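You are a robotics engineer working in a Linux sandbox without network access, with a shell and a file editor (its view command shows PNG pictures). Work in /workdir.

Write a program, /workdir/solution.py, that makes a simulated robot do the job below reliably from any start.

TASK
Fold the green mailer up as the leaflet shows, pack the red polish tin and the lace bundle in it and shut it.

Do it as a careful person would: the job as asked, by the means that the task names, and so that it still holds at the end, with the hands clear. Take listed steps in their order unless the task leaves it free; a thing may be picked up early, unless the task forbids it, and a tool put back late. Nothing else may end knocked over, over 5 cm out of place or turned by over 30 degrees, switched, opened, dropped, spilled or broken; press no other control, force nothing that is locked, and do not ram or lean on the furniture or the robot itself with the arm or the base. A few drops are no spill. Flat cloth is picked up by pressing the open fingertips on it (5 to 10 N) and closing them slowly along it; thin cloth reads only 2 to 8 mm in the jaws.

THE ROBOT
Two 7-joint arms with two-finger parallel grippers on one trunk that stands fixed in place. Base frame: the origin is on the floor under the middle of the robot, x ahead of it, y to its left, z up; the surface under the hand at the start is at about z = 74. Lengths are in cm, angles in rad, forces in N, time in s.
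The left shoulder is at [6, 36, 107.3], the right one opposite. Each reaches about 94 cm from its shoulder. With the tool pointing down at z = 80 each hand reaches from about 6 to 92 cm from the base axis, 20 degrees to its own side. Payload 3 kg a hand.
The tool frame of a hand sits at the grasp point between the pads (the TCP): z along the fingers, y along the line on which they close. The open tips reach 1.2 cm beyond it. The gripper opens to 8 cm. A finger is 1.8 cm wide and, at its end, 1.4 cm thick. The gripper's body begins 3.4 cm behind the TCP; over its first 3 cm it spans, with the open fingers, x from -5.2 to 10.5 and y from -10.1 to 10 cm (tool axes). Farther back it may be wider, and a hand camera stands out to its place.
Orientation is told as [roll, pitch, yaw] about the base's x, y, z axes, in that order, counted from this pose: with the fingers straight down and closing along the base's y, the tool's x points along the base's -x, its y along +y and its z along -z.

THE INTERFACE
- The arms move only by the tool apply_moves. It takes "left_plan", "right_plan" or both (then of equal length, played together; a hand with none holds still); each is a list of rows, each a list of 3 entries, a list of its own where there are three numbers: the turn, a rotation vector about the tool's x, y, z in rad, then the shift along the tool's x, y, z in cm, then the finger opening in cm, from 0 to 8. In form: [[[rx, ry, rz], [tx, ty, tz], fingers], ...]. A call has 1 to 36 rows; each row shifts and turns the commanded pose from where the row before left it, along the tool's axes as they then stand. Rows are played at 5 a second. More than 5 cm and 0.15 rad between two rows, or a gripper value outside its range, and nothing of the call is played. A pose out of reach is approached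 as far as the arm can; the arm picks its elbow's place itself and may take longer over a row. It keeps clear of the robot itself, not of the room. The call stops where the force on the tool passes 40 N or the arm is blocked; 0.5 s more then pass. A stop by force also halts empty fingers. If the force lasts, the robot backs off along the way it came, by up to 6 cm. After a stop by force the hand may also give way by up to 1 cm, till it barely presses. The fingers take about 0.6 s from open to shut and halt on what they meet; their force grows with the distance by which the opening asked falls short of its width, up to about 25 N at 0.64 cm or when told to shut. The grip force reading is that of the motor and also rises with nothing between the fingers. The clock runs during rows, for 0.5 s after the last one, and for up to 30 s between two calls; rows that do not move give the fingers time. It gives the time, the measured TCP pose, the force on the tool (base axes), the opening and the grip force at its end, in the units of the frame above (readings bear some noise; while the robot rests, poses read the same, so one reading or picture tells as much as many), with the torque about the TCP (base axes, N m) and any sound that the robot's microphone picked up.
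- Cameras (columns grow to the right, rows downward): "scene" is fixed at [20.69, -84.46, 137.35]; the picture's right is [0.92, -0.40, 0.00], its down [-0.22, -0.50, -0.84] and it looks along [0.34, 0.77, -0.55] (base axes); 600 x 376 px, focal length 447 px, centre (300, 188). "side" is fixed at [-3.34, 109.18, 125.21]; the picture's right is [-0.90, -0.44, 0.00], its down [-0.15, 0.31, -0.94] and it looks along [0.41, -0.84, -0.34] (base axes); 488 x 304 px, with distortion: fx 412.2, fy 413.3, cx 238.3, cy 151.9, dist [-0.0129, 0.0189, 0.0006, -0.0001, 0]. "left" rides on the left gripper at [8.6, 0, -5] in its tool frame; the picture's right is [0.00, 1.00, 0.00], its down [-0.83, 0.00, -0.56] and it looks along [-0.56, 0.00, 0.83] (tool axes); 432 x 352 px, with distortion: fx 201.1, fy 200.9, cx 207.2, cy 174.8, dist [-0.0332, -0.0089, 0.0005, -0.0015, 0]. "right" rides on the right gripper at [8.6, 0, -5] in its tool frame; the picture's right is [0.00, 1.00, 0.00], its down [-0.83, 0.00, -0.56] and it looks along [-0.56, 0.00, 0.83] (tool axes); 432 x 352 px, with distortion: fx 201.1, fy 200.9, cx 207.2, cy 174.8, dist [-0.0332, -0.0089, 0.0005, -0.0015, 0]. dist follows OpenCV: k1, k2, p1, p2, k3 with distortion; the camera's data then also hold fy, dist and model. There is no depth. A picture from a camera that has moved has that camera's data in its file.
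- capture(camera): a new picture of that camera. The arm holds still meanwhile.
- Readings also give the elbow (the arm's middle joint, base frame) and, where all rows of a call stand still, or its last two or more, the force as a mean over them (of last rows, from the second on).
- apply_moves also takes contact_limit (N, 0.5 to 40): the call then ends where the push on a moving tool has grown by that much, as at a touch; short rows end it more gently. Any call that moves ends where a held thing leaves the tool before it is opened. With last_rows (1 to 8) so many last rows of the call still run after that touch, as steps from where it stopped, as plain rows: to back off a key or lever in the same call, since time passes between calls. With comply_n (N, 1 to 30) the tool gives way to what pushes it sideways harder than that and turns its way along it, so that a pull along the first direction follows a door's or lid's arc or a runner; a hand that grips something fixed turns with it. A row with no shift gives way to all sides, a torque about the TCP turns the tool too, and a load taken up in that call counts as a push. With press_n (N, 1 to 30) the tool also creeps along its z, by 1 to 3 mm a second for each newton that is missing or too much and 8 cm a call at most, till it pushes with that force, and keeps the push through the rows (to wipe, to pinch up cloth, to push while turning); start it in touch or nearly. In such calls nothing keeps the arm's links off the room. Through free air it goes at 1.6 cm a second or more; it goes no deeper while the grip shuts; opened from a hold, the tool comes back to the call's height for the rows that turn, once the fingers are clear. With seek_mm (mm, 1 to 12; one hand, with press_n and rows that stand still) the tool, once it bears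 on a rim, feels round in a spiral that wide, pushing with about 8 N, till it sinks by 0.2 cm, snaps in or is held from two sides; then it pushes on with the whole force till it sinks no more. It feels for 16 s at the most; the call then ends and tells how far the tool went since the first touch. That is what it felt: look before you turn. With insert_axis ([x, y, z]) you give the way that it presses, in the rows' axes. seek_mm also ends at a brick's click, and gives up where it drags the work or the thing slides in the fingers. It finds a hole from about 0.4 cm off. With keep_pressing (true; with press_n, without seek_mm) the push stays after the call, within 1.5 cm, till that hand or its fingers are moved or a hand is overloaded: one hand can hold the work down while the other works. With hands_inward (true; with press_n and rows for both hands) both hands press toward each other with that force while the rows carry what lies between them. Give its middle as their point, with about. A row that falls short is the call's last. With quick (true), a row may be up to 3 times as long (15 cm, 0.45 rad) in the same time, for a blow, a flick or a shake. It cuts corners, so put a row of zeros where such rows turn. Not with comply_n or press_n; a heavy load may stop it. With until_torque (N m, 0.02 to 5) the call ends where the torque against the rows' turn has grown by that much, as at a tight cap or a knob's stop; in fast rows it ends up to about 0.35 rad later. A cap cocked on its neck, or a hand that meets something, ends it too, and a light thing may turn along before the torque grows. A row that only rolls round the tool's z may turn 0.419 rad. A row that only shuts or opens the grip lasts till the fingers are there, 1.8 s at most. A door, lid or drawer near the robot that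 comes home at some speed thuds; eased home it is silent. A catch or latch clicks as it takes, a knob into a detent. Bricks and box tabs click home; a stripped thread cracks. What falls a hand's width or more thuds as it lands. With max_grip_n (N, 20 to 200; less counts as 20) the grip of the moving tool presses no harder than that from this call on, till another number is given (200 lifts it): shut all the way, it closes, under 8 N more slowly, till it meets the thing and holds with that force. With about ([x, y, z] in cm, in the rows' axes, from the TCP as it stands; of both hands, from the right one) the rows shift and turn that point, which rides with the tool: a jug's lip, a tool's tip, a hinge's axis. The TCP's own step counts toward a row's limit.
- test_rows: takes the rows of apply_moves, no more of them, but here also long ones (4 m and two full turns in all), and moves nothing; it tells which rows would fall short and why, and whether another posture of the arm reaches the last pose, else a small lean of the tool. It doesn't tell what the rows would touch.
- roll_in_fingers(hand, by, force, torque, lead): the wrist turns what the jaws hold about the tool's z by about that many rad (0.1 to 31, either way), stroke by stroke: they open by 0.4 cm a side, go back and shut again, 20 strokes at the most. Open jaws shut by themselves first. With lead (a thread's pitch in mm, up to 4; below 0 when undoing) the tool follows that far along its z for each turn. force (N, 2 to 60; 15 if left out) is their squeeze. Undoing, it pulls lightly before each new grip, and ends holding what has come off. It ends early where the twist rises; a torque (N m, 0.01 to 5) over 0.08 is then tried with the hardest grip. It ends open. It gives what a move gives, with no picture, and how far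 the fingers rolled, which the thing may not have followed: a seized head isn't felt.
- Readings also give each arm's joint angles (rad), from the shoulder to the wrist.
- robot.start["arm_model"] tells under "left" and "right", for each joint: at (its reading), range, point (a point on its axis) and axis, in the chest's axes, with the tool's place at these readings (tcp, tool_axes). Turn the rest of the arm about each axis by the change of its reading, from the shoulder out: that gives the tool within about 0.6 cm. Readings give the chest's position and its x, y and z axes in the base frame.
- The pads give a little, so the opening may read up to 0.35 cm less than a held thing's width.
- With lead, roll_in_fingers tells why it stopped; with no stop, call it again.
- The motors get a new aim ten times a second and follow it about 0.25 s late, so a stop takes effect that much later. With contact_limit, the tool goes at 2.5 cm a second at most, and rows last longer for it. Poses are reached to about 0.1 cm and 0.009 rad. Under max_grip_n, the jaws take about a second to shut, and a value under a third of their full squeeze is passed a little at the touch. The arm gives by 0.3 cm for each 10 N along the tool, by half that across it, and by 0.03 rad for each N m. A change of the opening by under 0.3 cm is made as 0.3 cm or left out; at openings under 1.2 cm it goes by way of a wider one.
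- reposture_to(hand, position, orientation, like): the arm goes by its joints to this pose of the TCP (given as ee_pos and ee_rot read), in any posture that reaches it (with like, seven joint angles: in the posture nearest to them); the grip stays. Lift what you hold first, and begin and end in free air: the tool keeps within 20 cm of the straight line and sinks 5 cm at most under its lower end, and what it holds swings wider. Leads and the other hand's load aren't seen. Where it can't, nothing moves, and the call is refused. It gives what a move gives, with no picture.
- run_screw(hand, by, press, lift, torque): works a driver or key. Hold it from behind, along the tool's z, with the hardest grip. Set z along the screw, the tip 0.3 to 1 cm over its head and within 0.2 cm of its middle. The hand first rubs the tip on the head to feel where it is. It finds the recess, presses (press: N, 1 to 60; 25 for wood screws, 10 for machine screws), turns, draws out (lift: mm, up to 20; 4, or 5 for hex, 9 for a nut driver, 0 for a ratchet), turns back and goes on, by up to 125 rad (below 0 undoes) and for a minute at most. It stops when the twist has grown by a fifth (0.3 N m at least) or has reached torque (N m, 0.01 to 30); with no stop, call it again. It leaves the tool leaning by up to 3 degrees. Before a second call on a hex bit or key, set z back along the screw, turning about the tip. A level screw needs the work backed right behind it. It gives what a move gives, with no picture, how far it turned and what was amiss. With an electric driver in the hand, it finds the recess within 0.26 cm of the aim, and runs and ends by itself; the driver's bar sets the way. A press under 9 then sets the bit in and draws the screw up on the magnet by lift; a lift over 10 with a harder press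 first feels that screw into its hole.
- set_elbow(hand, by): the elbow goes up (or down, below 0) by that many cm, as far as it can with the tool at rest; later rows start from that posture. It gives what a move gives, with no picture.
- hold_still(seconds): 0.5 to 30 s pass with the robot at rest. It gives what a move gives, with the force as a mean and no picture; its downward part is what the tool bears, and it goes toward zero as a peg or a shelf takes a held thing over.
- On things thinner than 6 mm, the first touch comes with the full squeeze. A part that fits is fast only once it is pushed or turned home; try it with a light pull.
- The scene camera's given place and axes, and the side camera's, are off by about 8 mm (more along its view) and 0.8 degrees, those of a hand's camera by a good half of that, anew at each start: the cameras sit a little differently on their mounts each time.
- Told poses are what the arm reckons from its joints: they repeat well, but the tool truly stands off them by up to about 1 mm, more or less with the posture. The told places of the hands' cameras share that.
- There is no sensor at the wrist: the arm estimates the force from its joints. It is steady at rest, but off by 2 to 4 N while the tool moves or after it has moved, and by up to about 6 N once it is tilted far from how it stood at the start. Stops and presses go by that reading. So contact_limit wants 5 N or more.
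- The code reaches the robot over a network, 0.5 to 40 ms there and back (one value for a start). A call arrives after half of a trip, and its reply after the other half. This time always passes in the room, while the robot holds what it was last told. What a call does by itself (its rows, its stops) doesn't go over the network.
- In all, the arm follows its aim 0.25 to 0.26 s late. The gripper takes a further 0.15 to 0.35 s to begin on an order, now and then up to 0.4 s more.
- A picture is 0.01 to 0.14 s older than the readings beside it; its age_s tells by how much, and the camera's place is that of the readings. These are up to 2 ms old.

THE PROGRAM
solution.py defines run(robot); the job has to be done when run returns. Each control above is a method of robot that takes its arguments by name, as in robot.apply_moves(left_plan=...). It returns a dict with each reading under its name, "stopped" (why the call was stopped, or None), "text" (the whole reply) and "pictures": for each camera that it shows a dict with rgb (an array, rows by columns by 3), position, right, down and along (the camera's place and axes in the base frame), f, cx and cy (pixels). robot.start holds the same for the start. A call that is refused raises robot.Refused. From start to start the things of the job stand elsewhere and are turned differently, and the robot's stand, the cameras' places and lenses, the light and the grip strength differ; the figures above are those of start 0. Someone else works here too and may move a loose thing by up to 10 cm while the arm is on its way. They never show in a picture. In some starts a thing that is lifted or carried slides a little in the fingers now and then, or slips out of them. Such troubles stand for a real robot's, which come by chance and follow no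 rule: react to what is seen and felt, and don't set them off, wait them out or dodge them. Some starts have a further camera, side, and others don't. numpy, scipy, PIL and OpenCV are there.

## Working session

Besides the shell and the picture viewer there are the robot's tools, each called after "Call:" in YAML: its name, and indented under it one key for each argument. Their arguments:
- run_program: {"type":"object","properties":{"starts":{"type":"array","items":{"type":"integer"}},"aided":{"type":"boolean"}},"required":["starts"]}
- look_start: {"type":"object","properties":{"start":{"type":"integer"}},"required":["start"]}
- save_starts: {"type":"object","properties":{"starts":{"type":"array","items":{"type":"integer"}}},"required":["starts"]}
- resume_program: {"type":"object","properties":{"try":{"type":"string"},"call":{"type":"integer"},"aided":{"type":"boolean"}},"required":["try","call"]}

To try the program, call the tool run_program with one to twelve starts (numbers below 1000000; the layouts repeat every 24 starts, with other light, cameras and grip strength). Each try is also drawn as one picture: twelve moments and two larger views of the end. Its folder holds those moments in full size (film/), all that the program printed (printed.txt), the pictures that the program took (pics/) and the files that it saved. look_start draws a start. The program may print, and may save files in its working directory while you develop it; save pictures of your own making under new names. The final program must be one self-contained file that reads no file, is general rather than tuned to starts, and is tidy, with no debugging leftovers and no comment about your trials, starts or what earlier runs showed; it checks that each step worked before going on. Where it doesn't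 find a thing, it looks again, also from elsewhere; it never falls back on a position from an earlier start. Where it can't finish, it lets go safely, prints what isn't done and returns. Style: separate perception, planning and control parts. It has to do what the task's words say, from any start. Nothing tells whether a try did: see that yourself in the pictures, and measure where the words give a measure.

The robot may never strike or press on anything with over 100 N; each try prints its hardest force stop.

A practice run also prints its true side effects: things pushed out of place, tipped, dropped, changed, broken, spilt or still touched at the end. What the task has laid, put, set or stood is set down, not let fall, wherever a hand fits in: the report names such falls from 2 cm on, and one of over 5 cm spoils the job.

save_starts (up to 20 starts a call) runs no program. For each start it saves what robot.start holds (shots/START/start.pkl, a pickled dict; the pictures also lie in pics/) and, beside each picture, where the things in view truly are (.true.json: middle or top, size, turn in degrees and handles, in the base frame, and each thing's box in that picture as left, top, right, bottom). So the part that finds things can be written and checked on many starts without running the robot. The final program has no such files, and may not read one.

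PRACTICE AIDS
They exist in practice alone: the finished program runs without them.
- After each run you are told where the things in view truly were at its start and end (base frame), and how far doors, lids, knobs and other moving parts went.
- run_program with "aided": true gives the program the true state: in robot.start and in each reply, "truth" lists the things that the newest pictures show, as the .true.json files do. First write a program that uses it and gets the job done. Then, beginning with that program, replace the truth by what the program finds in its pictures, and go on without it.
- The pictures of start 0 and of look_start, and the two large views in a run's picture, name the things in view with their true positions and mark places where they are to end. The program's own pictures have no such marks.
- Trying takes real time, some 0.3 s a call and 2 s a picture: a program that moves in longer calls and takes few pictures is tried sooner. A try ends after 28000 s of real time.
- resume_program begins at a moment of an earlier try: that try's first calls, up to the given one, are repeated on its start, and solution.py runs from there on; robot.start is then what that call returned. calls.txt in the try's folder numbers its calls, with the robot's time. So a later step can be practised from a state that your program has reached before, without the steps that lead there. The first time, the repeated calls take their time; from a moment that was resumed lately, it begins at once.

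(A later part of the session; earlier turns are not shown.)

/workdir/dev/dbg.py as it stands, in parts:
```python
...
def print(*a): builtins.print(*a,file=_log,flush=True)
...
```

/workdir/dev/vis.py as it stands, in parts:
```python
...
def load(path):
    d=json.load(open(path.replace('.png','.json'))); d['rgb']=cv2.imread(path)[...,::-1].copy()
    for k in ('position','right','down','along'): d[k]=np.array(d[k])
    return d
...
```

```bash
cd /workdir; cat src/h_job.py
```

```text
# =============================================================================== control: the job

class Job:
    """The steps of the job. Each takes hold as it needs to, so that it can be tried again."""

    TRIES = 4
    WIDTH = {TIN: 5.4, LACE: 2.4}

    def __init__(self, robot):
        self.hands = Hands(robot)
        self.eyes = Eyes(robot)
        self.planner, self.places = None, {}
        self.holding = {LEFT: None, RIGHT: None}
        self.handle_ways = []
        self.packed = {}

    @property
    def box(self):
        return self.eyes.box

    def angle(self, name):
        return self.eyes.angles[name]

    def steps(self):
        """(what it achieves, how to do it, whether it is done)"""
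        steps = [
            ("find the things", self.survey, lambda: self.planner),
            ("break the back crease", self.stroke_back_wall, lambda: self.angle(BACK) > 15),
            ("raise the front wall", self.raise_front_wall, lambda: self.angle(FRONT) > 35),
            ("raise the back wall", self.raise_back_wall, lambda: self.angle(BACK) > 78)]
        for side in (1, -1):
            steps += [(f"fold the {HAND_ON[side]} ears in", lambda s=side: self.fold_ears(s),
                       lambda s=side: min(self.angle(FRONT_EAR[s]), self.angle(BACK_EAR[s])) > 60),
                      (f"lock the {HAND_ON[side]} wall", lambda s=side: self.fold_side(s),
                       lambda s=side: self.angle(OUTER[s]) > 83 and self.angle(RIDGE[s]) + self.angle(INNER[s]) > 165)]
        steps += [(f"pack the {name}", lambda n=name: self.pack(n), lambda n=name: n in self.packed)
                  for name in (LACE, TIN)]
        steps += [("fold the tuck flap", self.fold_flap, lambda: self.angle(FLAP) > 35)]
        steps += [(f"fold the {HAND_ON[side]} wing", lambda s=side: self.fold_wing(s),
                   lambda s=side: self.angle(WING[s]) > 86) for side in (1, -1)]
        return steps + [("shut the lid", self.shut_lid, lambda: self.angle(TOP) > 85)]

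    def run(self):
        steps = self.steps()
        for i, (goal, action, done) in enumerate(steps):
            if not self.achieve(goal, action, done):
                print("Not done:", ", ".join(step[0] for step in steps[i:]))
                break
        else:
            print("The mailer is folded, packed and shut.")
        self.let_go()

    def achieve(self, goal, action, done):
        for _ in range(self.TRIES):
            try:
                action()
                if done():
                    return True
                print(f"Trying to {goal}: it did not hold.")
            except Failure as failure:
                print(f"Trying to {goal}: {failure}.")
                self.let_go()
        return False

    # ------------------------------------------------------------------------- looking and holding

    def look(self, hand, *doubtful, **expected):
        """Measures the mailer from a free hand's usual place of view."""
        ahead = 6.0 if self.angle(BACK) < 60 else 0.0
        self.hands.fly(hand, [viewing(self.box, hand, ahead)])
        self.eyes.track(doubtful)

    def survey(self):
        for hand in OTHER:
            self.hands.park(hand)
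        self.eyes.survey(self.hands)
        planner, place, self.places = Planner(self.hands.arm, self.eyes.site), self.box, {}
        for stage in STAGES:
            place = self.places[stage] = planner.place(stage, place)
        self.planner = planner

    def release(self, hand):
        """Opens a hand a little, draws it back and parks it."""
        hands, self.holding[hand] = self.hands, None
        if hands.aim[hand].hull()[:, 2].min() < OVERHEAD - 3.0:
            pose = hands.aim[hand].opened(max(3.0, min(8.0, hands.opening(hand) + 0.7)))
            hands.play(hand, [pose] * 3 + [pose.backed(4.5)], 1.0)
        hands.park(hand)

    def let_go(self):
        for hand in sorted(OTHER, key=lambda hand: self.holding[hand] is not None):
            self.release(hand)

    def bear_on(self, hand, pose, newtons):
        """Holds the flat blank down with the finger tips."""
        self.hands.move(hand, pose.raised(0.8), 1.0)
        self.hands.tare(hand)
        self.hands.move(hand, pose, 0.2)
        self.hands.press(hand, newtons)
        self.holding[hand] = "base"

    def drag(self, hand, frames):
        """Slides the mailer through some frames by what the hand holds of it."""
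        box, grip = self.box, self.hands.aim[hand]
        if frames and box.distance(frames[-1]) > 2.0:
            path = [box.carried(grip.raised(0.4), frame) for frame in [box] + frames]
            self.hands.move(hand, path + [box.carried(grip, frames[-1])], 1.5, 4.0)
            self.eyes.box = frames[-1]
            self.hands.check_hold(hand, "mailer")

    def drag_to(self, hand, stage):
        self.drag(hand, self.planner.route(self.box, self.places[stage], self.eyes.angles))

    # --------------------------------------------------------------------------- front and back walls

    def hold_handle(self, stage):
        """Has the right hand hold the blank by its right inner wall, at the place for a stage."""
        for _ in range(4):
            if self.holding[RIGHT] == "handle":
                return self.drag_to(RIGHT, stage)
            self.let_go()
            self.look(LEFT if self.box.origin[1] > 0 else RIGHT, INNER[1], INNER[-1])
            self.make_room(stage)
            route = self.planner.route(self.box, self.places[stage], self.eyes.angles)
            way, count = self.planner.handle(self.box, route, self.handle_ways)
            self.handle_ways.append(way)
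            self.take_handle(*way)
            self.handle_ways.remove(way)
            self.drag(way[0], route[:count])
            self.holding[way[0]] = "handle" if way[:3] == (RIGHT, -1, 180) and count == len(route) else "blank"
        raise Failure("the blank did not get to its place")

    def take_handle(self, hand, side, *cameras):
        hands, holder = self.hands, OTHER[hand]
        fold = HandleFold(self.box, side, *cameras)
        hands.park(hand)
        hands.fly(holder, [fold.holder])
        hands.fly(hand, [fold.start, fold.grip])
        hands.move(hand, fold.start.raised(12.0))
        for _ in range(3):
            hands.move(holder, fold.holder.raised(2.5))
            seen = self.box
            self.eyes.track()
            require(self.box.distance(seen) < 3.0, "the blank has been moved")
            fold = HandleFold(self.box, side, *cameras)
            if self.box.distance(seen) < 0.5:
                break
        self.bear_on(holder, fold.holder, 14.0)
        self.eyes.track()
        fold = HandleFold(self.box, side, *cameras)
        if panel_faces(self.eyes.angles)[INNER[side]][1, :, 2].max() < 1.8:
            self.lift_edge(hand, fold)
        else:
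            hands.move(hand, [fold.at(1.5, 4.0, 5.0), fold.at(1.5, 0.8, 8.0), fold.rise[1], fold.rise[-1]], 0.7)
        hands.move(hand, fold.close, 0.7)
        hands.pinch(hand, fold.grip, INNER[side])
        self.holding[hand] = "blank"
        self.eyes.expect({OUTER[side]: 5, RIDGE[side]: 18, INNER[side]: 30})
        hands.move(holder, hands.aim[holder].backed(5.0))
        self.release(holder)

    def lift_edge(self, hand, fold):
        """The first stroke finds the edge and leaves it ajar; the second gets the pad under it."""
        hands = self.hands
        hands.move(hand, fold.start, 1.5)
        hands.tare(hand)
        hands.move(hand, [fold.at(0.9, 0.3), fold.at(0.9, -0.2), fold.at(0.9, -0.2)], 0.15)
        floor = fold.cut.felt(hands.measured(hand), 8.0)[1] - 0.08
        hands.move(hand, [fold.at(0.9, floor), fold.at(-0.4, floor)], 0.2)
        hands.move(hand, [fold.at(-0.45, 0.6), fold.at(-0.6, 1.5)], 0.4)
        edge = fold.cut.felt(hands.measured(hand), 8.0)[0] - fold.EDGE
        hands.move(hand, [fold.at(edge + 0.8, 1.5), fold.at(edge + 0.8, floor)], 0.5)
        hands.press(OTHER[hand], 20.0)
        hands.move(hand, fold.at(edge - 0.18, floor), 0.2)
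        hands.move(hand, [pose.shifted(edge * fold.cut.box.rot @ fold.cut.out) for pose in fold.rise], 0.5)

    def stroke_back_wall(self):
        """Tilts the blank so that a pad gets under the tuck flap, and swings lid and back wall up once."""
        hands = self.hands
        self.hold_handle("stroke")
        self.look(LEFT)
        fold, grip = BackFold(self.box), hands.aim[RIGHT]
        hands.fly(LEFT, [fold.start] + fold.stroke)
        hands.move(LEFT, [fold.start.raised(3.0), fold.start], 2.5)
        hands.tare(RIGHT)
        hands.move(RIGHT, fold.tilt(grip), 0.7, 2.0)
        hands.move(LEFT, fold.stroke[0], 0.7)
        hands.move(RIGHT, grip, 0.4, 1.5)
        hands.press(RIGHT, 15.0, 2.0)
        hands.move(LEFT, fold.stroke[1:], 1.5)
        hands.move(LEFT, fold.unhook, 2.0)
        hands.move(RIGHT, grip)
        self.eyes.expect({BACK: 33})
        self.look(LEFT, BACK)

    def raise_front_wall(self):
        hands = self.hands
        self.hold_handle("front")
        self.look(LEFT)
        fold, grip = FrontFold(self.box), hands.aim[RIGHT]
        ready = fold.catch.opened(5.0)
        hands.fly(LEFT, [ready.backed(6.0), fold.catch] + fold.lower + fold.fold)
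        hands.move(RIGHT, [fold.tilt(grip, deg) for deg in range(6, fold.TILT + 1, 6)], 1.0, 3.0)
        hands.move(LEFT, ready.backed(6.0))
        hands.move(LEFT, ready, 1.0)
        try:
            hands.pinch(LEFT, fold.catch, FRONT)
        except Failure:
            self.release(LEFT)
            hands.move(RIGHT, [fold.tilt(grip, deg) for deg in range(fold.TILT, -1, -6)], 1.0, 3.0)
            raise
        free = hands.aim[RIGHT].opened(5.0)
        hands.move(RIGHT, [free] * 3 + [free.backed(5.0), free.backed(5.0).shifted(self.box.rot @ (0, -8, 6))], 2.0)
        self.holding = {LEFT: FRONT, RIGHT: None}
        hands.move(LEFT, fold.lower, 1.0)
        hands.move(LEFT, fold.fold + fold.fold[-2::-1] + [fold.at(60)])
        self.eyes.expect({FRONT: 57, OUTER[-1]: 2, RIDGE[-1]: 11, INNER[-1]: 23})
        self.drag_to(LEFT, "back")
        free = hands.aim[LEFT].opened(4.0)
        hands.move(LEFT, [free] * 3 + [free.backed(5.0)])
        self.holding[LEFT] = None
        self.look(LEFT, FRONT)

    def raise_back_wall(self):
        """Presses the back wall far over, so that it springs back to upright."""
        hands = self.hands
        self.look(LEFT, BACK)
        holder = BackFold(self.box).holder
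        hands.fly(RIGHT, [holder])
        hands.move(RIGHT, holder.raised(5.0))
        self.bear_on(RIGHT, holder, 16.0)
        self.eyes.expect({OUTER[-1]: 0, RIDGE[-1]: 0, INNER[-1]: 0})
        self.eyes.track()
        fold = BackFold(self.box)
        begin = self.angle(BACK) + 0.7 * self.angle(TOP) - 13.0
        start, swing, slide = fold.push(fold.LEVER + 2.0, begin), fold.swing(begin), fold.slide()
        hands.fly(LEFT, [start] + swing + slide + [fold.push(5.2, 170)])
        hands.move(LEFT, start)
        hands.tare(LEFT)
        self.eyes.expect({BACK: 85})
        hands.move(LEFT, swing, 2.0)
        hands.move(LEFT, slide, 1.2)
        for deg in range(140, 181, 4):
            if hands.play(LEFT, fold.push(5.2, deg), 0.25) or np.linalg.norm(hands.force(LEFT)) > 33.0:
                break
            if fold.angle_felt(hands.measured(LEFT)) > 153.0:
                break
        hands.move(LEFT, [fold.push(5.2, back) for back in range(deg - 8, 132, -8)] + slide[-1:], 0.7)
        hands.move(LEFT, slide[::-1] + [fold.push(fold.LEVER - 1.8, deg) for deg in range(126, 66, -6)]
                   + [fold.push(fold.LEVER + 3.0, 70)])
        hands.move(RIGHT, hands.aim[RIGHT].backed(8.0), 2.0)
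        self.release(RIGHT)
        self.eyes.expect({BACK_EAR[1]: -20, BACK_EAR[-1]: -20, RIDGE[-1]: 6, INNER[-1]: 8})
        self.look(LEFT, BACK)

    # ------------------------------------------------------------------------------------ side walls

    def hold_front(self, hand, stage):
        """Has a hand hold the front wall upright, at the place for a stage."""
        hands = self.hands
        if self.holding[hand] != FRONT:
            self.let_go()
            self.look(hand, FRONT)
            self.make_room(stage)
            deg = min(self.angle(FRONT), 90.0)
            grip = front_grip(self.box, hand, deg)
            upright = [front_grip(self.box, hand, at) for at in np.linspace(deg, 90.0, 5)]
            hands.fly(hand, [grip.opened(4.0).backed(5.0)] + upright
                      + [front_grip(self.places[stage], hand)])
            hands.move(hand, grip.opened(4.0).backed(5.0))
            hands.move(hand, grip.opened(4.0), 1.0)
            hands.pinch(hand, grip, FRONT)
            self.holding[hand] = FRONT
            hands.move(hand, upright)
            self.eyes.expect({FRONT: 90})
        self.drag_to(hand, stage)

    def fold_ears(self, side):
        hands, hand = self.hands, HAND_ON[side]
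        self.hold_front(OTHER[hand], side)
        self.look(hand)
        if self.angle(BACK_EAR[side]) < 40:
            self.sweep(hand, *back_ear_hook(self.box, side))
            self.eyes.expect({BACK_EAR[side]: 55})
        self.sweep(hand, *ear_sweep(self.box, side, False))
        self.sweep(hand, *ear_sweep(self.box, side, True))
        self.eyes.expect({FRONT_EAR[side]: 82, BACK_EAR[side]: 80})
        self.look(hand, BACK, FRONT_EAR[side], BACK_EAR[side])

    def sweep(self, hand, way_in, way_out):
        self.hands.fly(hand, way_in)
        self.hands.move(hand, way_in[0])
        self.hands.move(hand, way_in[1], 1.5)
        self.hands.move(hand, way_in[2:], 0.8)
        self.hands.move(hand, way_out, 1.2)

    def right_back_wall(self, hand):
        for reach in (4.0, 2.0):
            if self.angle(BACK) < 85:
                nudge = lid_nudge(self.box, SIDE_OF[hand])
                behind = nudge(panel_faces(self.eyes.angles)[FLAP][..., 0].max() + 1.0)
                self.hands.fly(hand, [behind, nudge(reach)])
                self.hands.move(hand, [behind, nudge(reach), nudge(9.0)], 1.0)
                self.eyes.expect({BACK: 88})
                self.look(hand, BACK)

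    def fold_side(self, side):
        hands, hand, holder = self.hands, HAND_ON[side], HAND_ON[-side]
        self.hold_front(holder, side)
        self.look(hand)
        self.right_back_wall(hand)
        fold, grip = SideFold(self.box, side), hands.aim[holder]
        hands.fly(hand, fold.path())
        hands.move(hand, [fold.hook[0].raised(3.0), fold.hook[0]], 2.5)
        pivot, tilt = (SIDE_EDGE, 8.0) if side > 0 else (BASE_Y + AXIS, 11.0)
        hands.move(holder, self.box.tilted(grip, 90 * side, -pivot, tilt), 1.0, 3.0)
        hands.move(hand, fold.hook[1], 1.0)
        hands.move(holder, grip, 1.0, 3.0)
        hands.move(hand, fold.close, 1.0)
        hands.pinch(hand, fold.grip, INNER[side])
        hands.move(hand, fold.crease, 1.0)
        hands.move(hand, fold.lift, 1.5)
        hands.check_hold(hand, INNER[side])
        hands.move(hand, fold.bend + fold.swap, 0.7)
        hands.move(hand, fold.level, 0.5)
        hands.move(hand, fold.straddle, 0.7)
        hands.move(hand, [pose for pose in fold.roll for _ in range(3)], 0.4)
        self.eyes.expect({OUTER[side]: 90, RIDGE[side]: 89, INNER[side]: 91, FRONT_EAR[side]: 90, BACK_EAR[side]: 90})
        self.lock_side(hand, fold.clamp)
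        self.look(hand, OUTER[side], RIDGE[side], INNER[side])

    def lock_side(self, hand, clamp):
        """Squeezes the rolled wall flat and presses it down with the palm until its tabs click."""
        hands = self.hands
        hands.clicked = False
        for _ in range(4):
            hands.move(hand, [clamp.opened(1.5)] + [clamp.opened(0.0)] * 6, 0.3)
            hands.move(hand, [clamp] * 5)
            hands.tare(hand)
            hands.bear_down(hand, clamp, 30.0, until_click=True)
            if hands.clicked:
                break
            hands.play(hand, [hands.aim[hand].opened(2.0)] * 3)
            hands.move(hand, clamp.opened(2.0), 0.3)
        hands.play(hand, [hands.aim[hand].opened(3.0)] * 4)
        hands.bear_down(hand, clamp, 26.0)
        hands.move(hand, hands.aim[hand].raised(6.0), 1.0)

    # ------------------------------------------------------------------------------------ loose things

    def make_room(self, stage):
        """Sets the tin and the lace bundle aside if they lie in the way of this stage or a later one."""
        stages = list(self.places)
        ahead = {later: self.places[later] for later in stages[stages.index(stage):]}
        busy = self.planner.busy_points(self.box, ahead, self.eyes.angles)
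        if stage == stages[0]:
            hands_at = [HandleFold(self.box, side, camera).grip.hull() for side in (1, -1) for camera in (0, 180)]
            busy = np.vstack([busy] + [hull[hull[:, 2] < TABLE + 6.0, :2] for hull in hands_at])
        for name, other in ((LACE, TIN), (TIN, LACE)):
            place = self.eyes.things[name]
            if name not in self.packed and np.linalg.norm(busy - place.origin[:2], axis=1).min() < 8.0:
                spot = self.planner.parking(place, np.vstack([busy, self.eyes.things[other].origin[:2]]))
                hand, offset = self.pick(name, lambda hand, pick: pick.shifted(spot - place.origin), (0.0, 3.0))
                grip = self.hands.aim[hand].shifted(spot - self.eyes.things[name].origin)
                self.carry(hand, name, [self.hands.aim[hand].raised(4.0), grip.raised(4.0), grip.raised(1.0)])
                self.set_down(hand, name, grip.raised(0.1))
                self.eyes.things[name] = Frame(*spot[:2], place.heading)
                self.eyes.find(name, hand)
                self.hands.park(hand)

    def pick(self, name, target, offsets):
        """Grips a loose thing where it is seen at the last moment. Tells the hand and the offset of its grip."""
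        hands = self.hands
        for _ in range(4):
            place = self.eyes.things[name]
            if name == TIN:
                place = Frame(*place.origin[:2], 180.0)
            hand, flipped, offset = self.planner.transfer(name, place, target, offsets)
            grip = grasp(name, place, flipped, offset)
            hands.park(OTHER[hand])
            hands.fly(hand, [grip, grip.raised(9.0), target(hand, grip).raised(8.0)])
            for height, speed in ((12.0, 4.0), (3.0, 2.0), (3.0, 2.0), (0.0, 0.5)):
                if hands.play(hand, grip.raised(height), speed, **({} if height else {"contact_limit": 10.0})):
                    break
                seen = self.eyes.find(name, hand)
                if not seen:
                    self.search(name)
                    break
                seen = Frame(*seen.origin[:2], place.heading + (name == LACE) * wrap(2 * (seen.heading - place.heading)) / 2)
                if seen.distance(place, 3.0) > (0.6 if height == 0.0 else 12.0):
                    break
                place, grip = seen, grasp(name, seen, flipped, offset)
            else:
                hands.move(hand, [grip] + [grip.opened(0.0)] * 3, max_grip_n=20.0)
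                if abs(hands.opening(hand) - self.WIDTH[name]) < 0.6:
                    self.holding[hand] = name
                    return hand, offset
                hands.set_fingers(hand, grip.opening, max_grip_n=200.0)
            hands.move(hand, hands.aim[hand].raised(8.0), 2.0)
        raise Failure(f"the {name} could not be gripped")

    def search(self, name):
        self.let_go()
        self.eyes.search(name, self.hands)

    def carry(self, hand, name, path):
        self.hands.move(hand, path, 2.0, 6.0)
        if abs(self.hands.opening(hand) - self.WIDTH[name]) > 0.8:
            self.search(name)
            raise Failure(f"the {name} slipped out of the fingers")

    def set_down(self, hand, name, pose):
        hands = self.hands
        hands.move(hand, pose, 0.4, contact_limit=12.0)
        free = hands.aim[hand].opened(self.WIDTH[name] + 0.7)
        hands.move(hand, [free] * 4 + [free.raised(8.0)], 1.0, max_grip_n=200.0)
        self.holding[hand] = None

    def pack(self, name):
        """The hand's body stays over the rim and off the lid; so the lace bundle goes in aslant, held near its end."""
        self.let_go()
        self.look(LEFT)

        def slot(hand):
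            side = -self.packed[LACE] if name == TIN else SIDE_OF[hand]
            return self.box.shifted(-1.2, 3.4 * side, 180) if name == TIN else self.box.shifted(0.25, 3.2 * side, 180 - 29 * side)

        def target(hand, pick):
            return grasp(name, slot(hand), 0, 3.0 * (name == LACE)).raised(2.2 - 0.55)

        hand, _ = self.pick(name, target, (3.0 * (name == LACE),))
        grip, place = self.hands.aim[hand], self.eyes.things[name]
        put = target(hand, grip).opened(0.0)
        outside = put.raised(7.5).shifted(self.box.rot @ (-4.0, 5.0 * SIDE_OF[hand], 0.0))
        self.carry(hand, name, [grip.raised(9.0), outside, put.raised(5.6)])
        self.set_down(hand, name, put)
        self.eyes.things[name] = slot(hand)
        seen = self.eyes.find(name, hand, CARD)
        require(seen and np.all(np.abs(self.box.local(seen.origin)[:2]) < (3.0, 7.0)), f"the {name} is not in the box")
        self.packed[name] = int(np.sign(self.box.local(seen.origin)[1]))
        self.hands.park(hand)

    # --------------------------------------------------------------------------------------------- lid

    def hold_side(self, hand):
        hands = self.hands
        if self.holding[hand] != "side":
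            self.let_go()
            self.look(hand)
            grip = side_grip(self.box, hand)
            hands.fly(hand, [grip.backed(4.0), grip])
            hands.move(hand, grip.opened(3.5).backed(4.0))
            hands.move(hand, grip.opened(3.5), 1.0)
            hands.pinch(hand, grip, "side wall")
            self.holding[hand] = "side"
        self.drag_to(hand, "closing")

    def fold_flap(self):
        hands = self.hands
        self.hold_side(RIGHT)
        self.look(LEFT, FLAP)
        begin = self.angle(FLAP)
        grip = flap_grip(self.box, self.angle(BACK) - 90.0 + self.angle(TOP), begin)
        fold = [flap_grip(self.box, 0.0, deg) for deg in np.arange(108.0, begin, -8.0)[::-1]]
        hands.fly(LEFT, [grip.opened(4.0).backed(6.0)] + fold)
        hands.move(LEFT, grip.opened(4.0).backed(6.0))
        hands.move(LEFT, grip.opened(4.0), 1.5)
        hands.pinch(LEFT, grip, FLAP)
        self.eyes.expect({FLAP: 50})
        hands.move(LEFT, fold, 1.0, 8.0)
        hands.move(LEFT, fold[:-9:-1])
        free = hands.aim[LEFT].opened(4.0)
        hands.move(LEFT, [free] * 3 + [free.backed(9.0)])
        self.look(LEFT, FLAP)

    def fold_wing(self, side):
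        hands, hand = self.hands, HAND_ON[side]
        self.hold_side(OTHER[hand])
        self.look(hand, WING[side])
        push, straddle, squeeze = wing_fold(self.box, side)
        hands.fly(hand, push + straddle + squeeze)
        hands.move(hand, push[0])
        self.eyes.expect({WING[side]: 95})
        hands.move(hand, push[1:] + straddle, 0.7)
        hands.move(hand, [pose for pose in squeeze for _ in range(3)], 0.5)
        hands.move(hand, squeeze[-2::-1] + straddle[-1:], 0.7)
        hands.move(hand, straddle[-1].backed(6.0))
        self.look(hand, WING[side])

    def shut_lid(self):
        hands = self.hands
        self.let_go()
        self.look(LEFT, TOP)
        steer, lower = lid_tuck(self.box)
        hands.fly(LEFT, steer + lower)
        hands.move(LEFT, steer[0])
        hands.tare(LEFT)
        self.eyes.expect({TOP: 90, FLAP: 90, WING[1]: 90, WING[-1]: 90})
        hands.move(LEFT, [pose for pose in steer[1:] for _ in range(2)], 0.6)
        hands.move(LEFT, lower, 0.4)
        hands.bear_down(LEFT, lower[-1], 18.0)
        hands.move(LEFT, hands.aim[LEFT].raised(1.5), 0.3)
        self.look(LEFT, TOP)


def run(robot):
    Job(robot).run()
```

```bash
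cd /workdir; ls runs | tail -8; ls runs/078_start0 runs/078_start0/pics | head -80; cat runs/078_start0/printed.txt; cat dev/vis.py dev/mk.sh dev/off.py dev/mont.py; cat runs/078_start0/pics/$(ls runs/078_start0/pics | grep json | head -3 | tail -1)
```

```text
076_start13
077_start13
078_start0
078_start11
078_start16
078_start4
078_start7
078_start9
runs/078_start0:
calls.txt
film
film.png
pics
printed.txt
solution.py
truth.json

runs/078_start0/pics:
000_left.json
000_left.png
000_right.json
000_right.png
000_scene.json
000_scene.png
000_side.json
000_side.png
004_scene.json
004_scene.png
006_left.json
006_left.png
008_right.json
008_right.png
013_left.json
013_left.png
016_left.json
016_left.png
021_left.json
021_left.png
025_left.json
025_left.png
029_left.json
029_left.png
037_right.json
037_right.png
041_right.json
041_right.png
046_right.json
046_right.png
049_right.json
049_right.png
054_right.json
054_right.png
061_left.json
061_left.png
063_left.json
063_left.png
066_left.json
066_left.png
073_right.json
073_right.png
075_right.json
075_right.png
077_right.json
077_right.png
truth in move 12 []
park scene 3.9
over left 5.7
over right 7.1
cal left 10.4
cal left 13.7
cal left 19.2
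cal left 22.4
cal left 25.5
cal right 35.5
cal right 39.5
cal right 45.9
cal right 49.1
cal right 52.3
thing left 62.8
[51.6, 37.5, 75.0] 73.0
thing left 63.9
[51.6, 37.5, 75.0] 73.0
thing left 65.6
[51.6, 37.5, 75.0] 73.0
thing right 73.1
[63.2, -5.1, 74.8] -134.0
thing right 74.2
[63.2, -5.1, 74.8] -134.0
thing right 76.0
[63.2, -5.1, 74.8] -134.0
import cv2,numpy as np,json,glob,os,sys
def load(path):
    d=json.load(open(path.replace('.png','.json'))); d['rgb']=cv2.imread(path)[...,::-1].copy()
    for k in ('position','right','down','along'): d[k]=np.array(d[k])
    return d
def project(c,P):
    d=P-c['position']; z=d@c['along']; x=d@c['right']/z; y=d@c['down']/z
    if 'dist' in c:
        k1,k2,p1,p2,k3=c['dist']; r=x*x+y*y; s=1+k1*r+k2*r*r+k3*r**3
        bad=r>2.5
        x,y=x*s+2*p1*x*y+p2*(r+2*x*x),y*s+p1*(r+2*y*y)+2*p2*x*y
        x=np.where(bad,99,x)
    x=np.where(z>0,x,99)
    return np.stack([c['cx']+c['f']*x,c['cy']+c.get('fy',c['f'])*y],-1)
def ortho(c,org,ang,xr,yr,res,z):
    X,Y=np.meshgrid(np.arange(*xr,res),np.arange(yr[1],yr[0],-res))
    a=np.radians(ang); P=np.stack([org[0]+X*np.cos(a)-Y*np.sin(a),org[1]+X*np.sin(a)+Y*np.cos(a),X*0+z],-1)
    uv=project(c,P).astype(np.float32)
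    return cv2.remap(c['rgb'],uv[...,0],uv[...,1],cv2.INTER_CUBIC)
#!/bin/bash
# solution.py = src parts + dev files named as args + test read from stdin
cd /workdir; F=""; for f in "$@"; do F="$F dev/$f.py"; done; cat src/*.py $F - > solution.py; python3 -m py_compile solution.py
import pickle,sys,glob,time,json
for _f in sorted(glob.glob('/workdir/src/*.py')): exec(open(_f).read())
np.set_printoptions(precision=2,suppress=True,linewidth=160)
st=pickle.load(open('/workdir/shots/13/start.pkl','rb'))
K={h:Kinematics(st,h) for h in OTHER}
def score(h,path): s,q=K[h].posture_for(path); return round(float(s),2)
def truth(s):
    T={}
    for f in glob.glob(f'/workdir/shots/{s}/pics/*.true.json'):
        for t in json.load(open(f))['things']: T[t['name']]=t
    return T
import sys,glob,cv2,numpy as np
# usage: mont.py run pattern... -> tmp/a.png ; patterns are pic names (prefix)
d=sorted(glob.glob('/workdir/runs/%s*'%sys.argv[1]))[-1]; fs=[f for p in sys.argv[2:] for f in sorted(glob.glob(d+'/pics/'+p+'*.png')+glob.glob(d+'/film/'+p+'*.png'))]
ims=[]
for f in fs:
    im=cv2.imread(f); im=cv2.resize(im,(int(im.shape[1]*300/im.shape[0]),300)); im=(255*(im/255.)**.75).astype(np.uint8); cv2.putText(im,f.split('/')[-1][:-4],(3,14),0,.5,(0,255,255)); ims.append(im)
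rows=[];cur=[]
for im in ims:
    if sum(i.shape[1] for i in cur)+im.shape[1]>1480: rows.append(cur);cur=[]
    cur.append(im)
rows.append(cur); rows=[np.hstack(r) for r in rows]; W=max(r.shape[1] for r in rows)
cv2.imwrite('/workdir/tmp/a.png',np.vstack([np.pad(r,((0,0),(0,W-r.shape[1]),(0,0))) for r in rows]))
{"position": [20.69, -84.46, 137.35], "right": [0.9154, -0.4025, 0.0], "down": [-0.2197, -0.4998, -0.8378], "along": [0.3372, 0.767, -0.5459], "f": 447.2, "cx": 300.0, "cy": 188.0, "age_s": 0.082}
```

```bash
cd /workdir; tail -75 solution.py; python3 -c "
import pickle
s=pickle.load(open('shots/0/start.pkl','rb'))
print(s.keys())
for k,v in s['pictures'].items(): print(k,{a:(b if a!='rgb' else b.shape) for a,b in v.items()})
"
```

```text
        self.look(LEFT, FLAP)
        begin = self.angle(FLAP)
        grip = flap_grip(self.box, self.angle(BACK) - 90.0 + self.angle(TOP), begin)
        fold = [flap_grip(self.box, 0.0, deg) for deg in np.arange(108.0, begin, -8.0)[::-1]]
        hands.fly(LEFT, [grip.opened(4.0).backed(6.0)] + fold)
        hands.move(LEFT, grip.opened(4.0).backed(6.0))
        hands.move(LEFT, grip.opened(4.0), 1.5)
        hands.pinch(LEFT, grip, FLAP)
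        self.eyes.expect({FLAP: 50})
        hands.move(LEFT, fold, 1.0, 8.0)
        hands.move(LEFT, fold[:-9:-1])
        free = hands.aim[LEFT].opened(4.0)
        hands.move(LEFT, [free] * 3 + [free.backed(9.0)])
        self.look(LEFT, FLAP)

    def fold_wing(self, side):
        hands, hand = self.hands, HAND_ON[side]
        self.hold_side(OTHER[hand])
        self.look(hand, WING[side])
        push, straddle, squeeze = wing_fold(self.box, side)
        hands.fly(hand, push + straddle + squeeze)
        hands.move(hand, push[0])
        self.eyes.expect({WING[side]: 95})
        hands.move(hand, push[1:] + straddle, 0.7)
        hands.move(hand, [pose for pose in squeeze for _ in range(3)], 0.5)
        hands.move(hand, squeeze[-2::-1] + straddle[-1:], 0.7)
        hands.move(hand, straddle[-1].backed(6.0))
        self.look(hand, WING[side])

    def shut_lid(self):
        hands = self.hands
        self.let_go()
        self.look(LEFT, TOP)
        steer, lower = lid_tuck(self.box)
        hands.fly(LEFT, steer + lower)
        hands.move(LEFT, steer[0])
        hands.tare(LEFT)
        self.eyes.expect({TOP: 90, FLAP: 90, WING[1]: 90, WING[-1]: 90})
        hands.move(LEFT, [pose for pose in steer[1:] for _ in range(2)], 0.6)
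        hands.move(LEFT, lower, 0.4)
        hands.bear_down(LEFT, lower[-1], 18.0)
        hands.move(LEFT, hands.aim[LEFT].raised(1.5), 0.3)
        self.look(LEFT, TOP)


def run(robot):
    Job(robot).run()
def run(robot):
    H=Hands(robot); T={}
    def cap(c,tag):
        r=robot.capture(camera=c)
        for t in r.get('truth') or []: T[t['name']]=t
        print(tag,c,H.state['time_s'])
    for t in robot.start['truth']: T[t['name']]=t
    for h in OTHER: H.park(h)
    print('truth in move',len(H.state.get('truth') or []), list(H.state['pictures']))
    cap('scene','park')
    for h,s in SIDE_OF.items():
        H.fly(h,[aimed(np.array([48,22*s,74.]),180,28,50)]); cap(h,'over')
    m=T['green mailer']; box=Frame(*m['centre'][:2],m['yaw']+90)
    for h in OTHER:
        H.park(OTHER[h])
        for v in calibration_views(box,h):
            try: H.fly(h,[v]); H.move(h,v); cap(h,'cal')
            except Failure as e: print(e)
    for n,h in (('red polish tin',LEFT),('lace bundle',RIGHT)):
        H.park(OTHER[h]); t=T[n]; y=180 if h==LEFT else 205+wrap(2*(t['yaw']-205))/2
        g=grasp(TIN if h==LEFT else LACE,Frame(*t['centre'][:2],y),0,3*(h==RIGHT))
        try:
            H.fly(h,[g])
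            for z in (12,3): H.move(h,g.raised(z)); cap(h,'thing'); print(T[n]['centre'],T[n]['yaw'])
            if T[n]['centre']==t['centre']: H.move(h,g,.5,contact_limit=10); cap(h,'thing'); print(T[n]['centre'],T[n]['yaw'])
        except Failure as e: print(e)
        H.park(h)
    import json; json.dump(T,open('truth.json','w'))
dict_keys(['stopped', 'text', 'time_s', 'left_ee_pos', 'left_ee_rot', 'left_ft_force', 'left_wrist_torque', 'left_opening', 'left_finger_force', 'left_joint angles', 'left_elbow', 'right_ee_pos', 'right_ee_rot', 'right_ft_force', 'right_wrist_torque', 'right_opening', 'right_finger_force', 'right_joint angles', 'right_elbow', 'chest position', 'chest axes', 'pictures', 'arm_model'])
scene {'position': array([ 20.69, -84.46, 137.35]), 'right': array([ 0.9154, -0.4025,  0.    ]), 'down': array([-0.2197, -0.4998, -0.8378]), 'along': array([ 0.3372,  0.767 , -0.5459]), 'f': 447.2, 'cx': 300.0, 'cy': 188.0, 'age_s': 0.082, 'rgb': (376, 600, 3)}
right {'position': array([ 56.51,  -3.94, 102.91]), 'right': array([ 2.0e-04,  1.0e+00, -1.1e-03]), 'down': array([8.269e-01, 4.000e-04, 5.622e-01]), 'along': array([ 0.5622, -0.0009, -0.827 ]), 'f': 201.1, 'cx': 207.2, 'cy': 174.8, 'fy': 200.9, 'dist': array([-0.0332, -0.0089,  0.0005, -0.0015,  0.    ]), 'model': 'radial', 'age_s': 0.105, 'rgb': (352, 432, 3)}
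left {'position': array([ 34.28,  38.11, 110.99]), 'right': array([-3.e-04,  1.e+00, -7.e-04]), 'down': array([8.270e-01, 6.000e-04, 5.623e-01]), 'along': array([ 5.623e-01, -4.000e-04, -8.270e-01]), 'f': 201.1, 'cx': 207.2, 'cy': 174.8, 'fy': 200.9, 'dist': array([-0.0332, -0.0089,  0.0005, -0.0015,  0.    ]), 'model': 'radial', 'age_s': 0.094, 'rgb': (352, 432, 3)}
side {'position': array([ -3.34, 109.18, 125.21]), 'right': array([-0.898 , -0.4399,  0.    ]), 'down': array([-0.15  ,  0.3062, -0.9401]), 'along': array([ 0.4136, -0.8442, -0.3409]), 'f': 412.2, 'cx': 238.3, 'cy': 151.9, 'fy': 413.3, 'dist': array([-0.0129,  0.0189,  0.0006, -0.0001,  0.    ]), 'model': 'radial', 'age_s': 0.11, 'rgb': (304, 488, 3)}
```

```bash
cd /workdir; python3 dev/mont.py 078_start0 004 006 008 013 016 021 025 029 037 041 046 049 054 061 063 066 073 075 077; cat runs/078_start0/truth.json | python3 -c "
import json,sys
T=json.load(sys.stdin)
for k,v in T.items(): print(k,v)" | cut -c1-330
```

```text
green mailer {'name': 'green mailer', 'centre': [45.2, 10.8, 74.1], 'size': [19.6, 11.3, 0.3], 'yaw': -72.0, 'tilt': 0, 'foot_top_z': [74.0, 74.3]}
red polish tin {'name': 'red polish tin', 'centre': [51.6, 37.5, 75.0], 'size': [5.4, 5.4, 2.0], 'yaw': 73.0, 'tilt': 0, 'foot_top_z': [74.0, 76.0]}
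green mailer inside {'name': 'green mailer inside', 'top': [45.5, 11.0, 74.3], 'size': [15.2, 8.6], 'yaw': -72.0}
lace bundle {'name': 'lace bundle', 'centre': [63.2, -5.1, 74.8], 'size': [10.2, 2.4, 1.7], 'yaw': -134.0, 'tilt': 0, 'foot_top_z': [74.0, 75.7]}
green mailer right lid wing {'name': 'green mailer right lid wing', 'centre': [65.2, 5.9, 74.1], 'handles': [[67.0, 4.1, 74.1]], 'moves': 'turns', 'axis': [-0.95, -0.31, 0.0], 'pivot': [64.3, 8.0, 74.1], 'now': 0.0, 'shut_open': [90.0, 0.0]}
green mailer right back ear {'name': 'green mailer right back ear', 'centre': [57.2, 2.2, 74.1], 'handles': [[57.4, 0.2, 74.1]], 'moves': 'turns', 'axis': [-0.95, -0.31, 0.0], 'pivot': [56.6, 4.6, 74.1], 'now': 0.0, 'shut_open': [90.0, 0.0]}
green mailer right inner wall {'name': 'green mailer right inner wall', 'centre': [51.4, -8.1, 74.1], 'handles': [[52.2, -10.3, 74.1]], 'moves': 'turns', 'axis': [-0.95, -0.31, 0.0], 'pivot': [50.4, -5.1, 74.1], 'now': 0.0, 'shut_open': [90.0, 0.0]}
green mailer right wall top {'name': 'green mailer right wall top', 'centre': [50.3, -4.8, 74.1], 'moves': 'turns', 'axis': [-0.95, -0.31, 0.0], 'pivot': [50.2, -4.5, 74.1], 'now': 0.0, 'shut_open': [90.0, 0.0]}
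green mailer right outer wall {'name': 'green mailer right outer wall', 'centre': [49.3, -1.5, 74.1], 'moves': 'turns', 'axis': [-0.95, -0.31, 0.0], 'pivot': [48.3, 1.5, 74.1], 'now': -0.0, 'shut_open': [90.0, 0.0]}
green mailer lid {'name': 'green mailer lid', 'centre': [61.7, 16.3, 74.1], 'moves': 'turns', 'axis': [0.31, -0.95, 0.0], 'pivot': [56.5, 14.6, 74.1], 'now': -0.0, 'shut_open': [90.0, 0.0]}
green mailer back wall {'name': 'green mailer back wall', 'centre': [53.5, 13.6, 74.1], 'moves': 'turns', 'axis': [0.31, -0.95, 0.0], 'pivot': [50.5, 12.6, 74.1], 'now': -0.0, 'shut_open': [90.0, 0.0]}
green mailer left inner wall {'name': 'green mailer left inner wall', 'centre': [38.9, 29.7, 74.1], 'handles': [[38.2, 31.9, 74.1]], 'moves': 'turns', 'axis': [0.95, 0.31, 0.0], 'pivot': [39.9, 26.8, 74.1], 'now': 0.0, 'shut_open': [90.0, 0.0]}
green mailer tuck flap {'name': 'green mailer tuck flap', 'centre': [69.6, 18.9, 74.1], 'handles': [[71.5, 19.5, 74.1]], 'moves': 'turns', 'axis': [0.31, -0.95, 0.0], 'pivot': [66.9, 18.0, 74.1], 'now': -0.0, 'shut_open': [90.0, 0.0]}
green mailer left wall top {'name': 'green mailer left wall top', 'centre': [40.0, 26.5, 74.1], 'moves': 'turns', 'axis': [0.95, 0.31, 0.0], 'pivot': [40.1, 26.1, 74.1], 'now': 0.0, 'shut_open': [90.0, 0.0]}
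green mailer right front ear {'name': 'green mailer right front ear', 'centre': [40.7, -3.3, 74.1], 'handles': [[41.7, -5.0, 74.1]], 'moves': 'turns', 'axis': [-0.95, -0.31, 0.0], 'pivot': [39.7, -1.0, 74.1], 'now': -0.0, 'shut_open': [90.0, 0.0]}
green mailer left back ear {'name': 'green mailer left back ear', 'centre': [49.6, 24.9, 74.1], 'handles': [[48.6, 26.7, 74.1]], 'moves': 'turns', 'axis': [0.95, 0.31, 0.0], 'pivot': [50.6, 22.6, 74.1], 'now': 0.0, 'shut_open': [90.0, 0.0]}
green mailer left outer wall {'name': 'green mailer left outer wall', 'centre': [41.1, 23.2, 74.1], 'moves': 'turns', 'axis': [0.95, 0.31, 0.0], 'pivot': [42.1, 20.2, 74.1], 'now': -0.0, 'shut_open': [90.0, 0.0]}
green mailer left lid wing {'name': 'green mailer left lid wing', 'centre': [58.3, 26.8, 74.1], 'handles': [[58.7, 29.3, 74.1]], 'moves': 'turns', 'axis': [0.95, 0.31, 0.0], 'pivot': [58.8, 24.5, 74.1], 'now': 0.0, 'shut_open': [90.0, 0.0]}
leaflet {'name': 'leaflet', 'centre': [74.2, -37.9, 87.3], 'size': [42.0, 19.3, 26.5], 'yaw': -93.0, 'tilt': 0, 'foot_top_z': [74.0, 100.5]}
green mailer left front ear {'name': 'green mailer left front ear', 'centre': [33.2, 19.5, 74.1], 'handles': [[32.9, 21.5, 74.1]], 'moves': 'turns', 'axis': [0.95, 0.31, 0.0], 'pivot': [33.8, 17.1, 74.1], 'now': -0.0, 'shut_open': [90.0, 0.0]}
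green mailer front wall {'name': 'green mailer front wall', 'centre': [36.8, 8.1, 74.1], 'moves': 'turns', 'axis': [-0.31, 0.95, 0.0], 'pivot': [39.8, 9.1, 74.1], 'now': 0.0, 'shut_open': [90.0, 0.0]}
```

View /workdir/tmp/a.png

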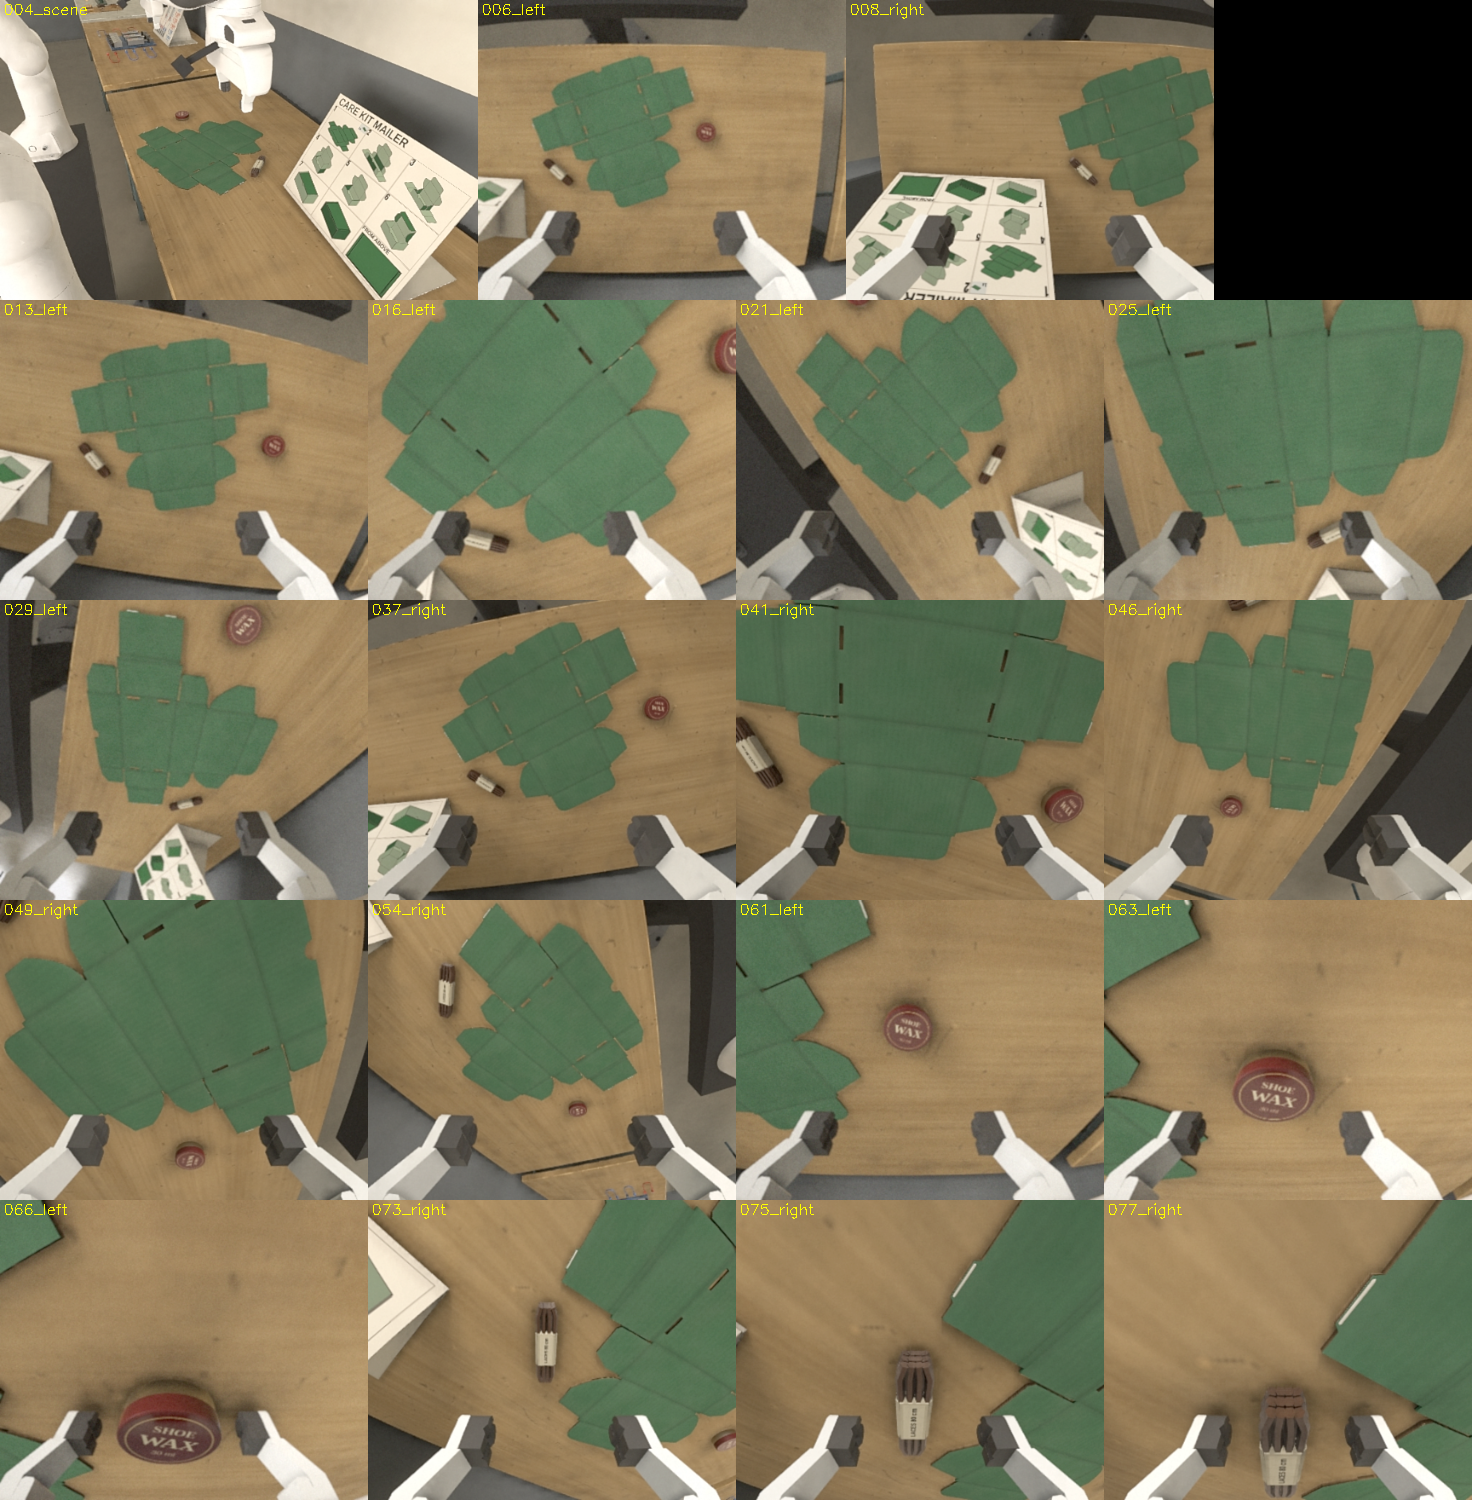

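```bash
cd /workdir; cat dev/dbg.py | head -80; cat tmp/plan.py; cat dev/last.sh; cat runs/078_start7/printed.txt | grep -v "^cal\|^thing"; cat runs/078_start16/printed.txt| grep -v "^cal\|^thing"
```

```text
# ---- dev only
import builtins, traceback
np.set_printoptions(precision=2, suppress=True, linewidth=170)
_log=open('log.txt','w')
def print(*a): builtins.print(*a,file=_log,flush=True)
_P={'front wall':(None,(-5.65,0),(0,1),(-8.77,0)),'back wall':(None,(5.65,0),(0,-1),(8.8,0)),
 'lid':('back wall',(11.95,0),(0,-1),(17.45,0)),'tuck flap':('lid',(22.92,0),(0,-1),(25.72,0))}
for _n,_s in (('left',1),('right',-1)):
    _P.update({_n+' front ear':('front wall',(-8.87,9.49*_s),(_s,0),(-8.66,12*_s)),_n+' back ear':('back wall',(8.87,9.49*_s),(_s,0),(8.66,12*_s)),
      _n+' outer wall':(None,(0,9.83*_s),(_s,0),(0,12.98*_s)),_n+' wall top':(_n+' outer wall',(0,16.12*_s),(_s,0),(0,16.48*_s)),
      _n+' inner wall':(_n+' wall top',(0,16.8*_s),(_s,0),(0,19.915*_s)),_n+' lid wing':('lid',(17.26,8.72*_s),(_s,0),(17.48,11.03*_s))})
def _ab(k): return ''.join(w[0] for w in k.split()) if ' ' in k else k
class Dbg:
    """truth helper"""
    def __init__(s,H): s.H=H; s.T={}; s.a={}; s.M=None
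    def look(s,tag=None,cams=('scene',)):
        fresh={}
        for c in cams:
            try: rep=s.H.robot.capture(camera=c)
            except s.H.robot.Refused: continue
            for t in rep.get('truth') or []: fresh[t['name'].replace('green mailer ','')]=t
        s.T.update(fresh); a={_ab(k):t['now'] for k,t in fresh.items() if 'now' in t}; s.a.update(a)
        m=fresh.get('green mailer')
        if m:
            th=[]
            for k,t in fresh.items():
                if k in('front wall','back wall','lid','tuck flap'): th.append(np.degrees(np.arctan2(t['axis'][1],t['axis'][0]))-(90 if k=='front wall' else -90))
            s.M=Frame((*m['centre'][:2],74.),m['yaw']+90)
            A=[(0,0)];B=[m['centre'][:2]]
            for k in('front wall','back wall','left outer wall','right outer wall'):
                if k in fresh: A.append(_P[k][1]); B.append(fresh[k]['pivot'][:2])
            if len(A)>2 and m['tilt']<2:
                A=np.array(A);B=np.array(B); x=A-A.mean(0); c=B-B.mean(0)
                th=np.degrees(np.arctan2((x[:,0]*c[:,1]-x[:,1]*c[:,0]).sum(),(x*c).sum())); th=s.M.heading+np.clip(wrap(th-s.M.heading),-.5,.5)
                s.M=Frame((*(B.mean(0)-yaw(th)[:2,:2]@A.mean(0)),74.),th)
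        if tag is not None:
            print(tag,'|',' '.join('%s=%.0f'%(k,v) for k,v in sorted(a.items()) if abs(v)>1.6),'|',('%.1f %.1f z%.1f yaw%.0f tilt%d'%(*m['centre'],m['yaw']+90,m['tilt'])) if m else '?','|',
              *['%s%s/%.2f'%(h[0].upper(),(s.M.rot.T@s.H.force(h)).round().astype(int),s.H.opening(h)) for h in OTHER],'t%.0f'%s.H.state['time_s'])
            builtins.print(repr(dict(tag=str(tag),a=s.a,o=s.M.origin.tolist(),yaw=s.M.heading,**{h:(s.H.measured(h).p.tolist(),s.H.measured(h).rot.tolist(),s.H.opening(h)) for h in OTHER})),file=open('states.txt','a'))
        return s.M
def guarded(f):
    def run(robot):
        try: f(robot)
        except Exception: print(traceback.format_exc()[-700:])
    return run
def resumed(robot,**openings):
    H=Hands(robot)
    for h,g in openings.items(): H.aim[h]=H.aim[h].opened(g)
    return H,Dbg(H)
exec(open('/workdir/dev/off.py').read()); exec(open('/workdir/dev/layouts.py').read())
from multiprocessing import Pool
fs=lambda f:'(%.0f,%.0f,%.0f)'%(*f.origin[:2],f.heading)
def f(s):
    t=time.time(); T=truth(s); m=T['green mailer']; box=Frame(*m['centre'][:2],wrap(m['yaw']+90)); P=Planner(K,true_site(s)); out='%d %s'%(s,fs(box)); places={}; p=box
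    try:
        for stg in STAGES:
            q=p; p=places[stg]=P.place(stg,p); out+=' %s%.2f'%(fs(p) if p is not q else '=',P.ease(STAGES[stg][0](p)))
        b=box
        for k in range(4):
            r=P.route(b,places['stroke'],{}); way,n=P.handle(b,r,[]); out+=' | %s %d/%d'%(way,n,len(r)); b=r[n-1]
            if n==len(r) and way[:3]==(RIGHT,-1,180): break
        busy=P.busy_points(box,places,{})
        for n in ('red polish tin','lace bundle'):
            c=np.array(T[n]['centre']); d=np.linalg.norm(busy-c[:2],axis=1).min(); out+=' %.0f'%d
            if d<8: out+='->%s'%P.parking(Frame(*c[:2],0),busy)[:2]
    except Failure as e: out+=' FAIL '+str(e)
    return out+' %.0fs'%(time.time()-t)
with Pool() as P:
    for r in P.imap(f,range(24)): print(r.replace("'",'').replace(', ',','))
#!/bin/bash
for d in $(ls -d /workdir/runs/* | tail -${1:-1}); do echo $d calls $(tail -1 $d/calls.txt | cut -d' ' -f1); tail -5 $d/printed.txt; f=$(find $d -name log.txt); [ -n "$f" ] && cat $f; done
truth in move 11 []
park scene 5.3
over left 7.1
over right 8.4
the left hand was stopped: left hand out of reach, approached as far as the arm can
the right hand was stopped: right hand out of reach, approached as far as the arm can
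truth in move 14 []
park scene 3.7
over left 6.2
over right 8.3
[38.6, 31.1, 75.0] -117.0
the left hand was stopped: left hand out of reach, approached as far as the arm can
the right hand cannot reach its work
```

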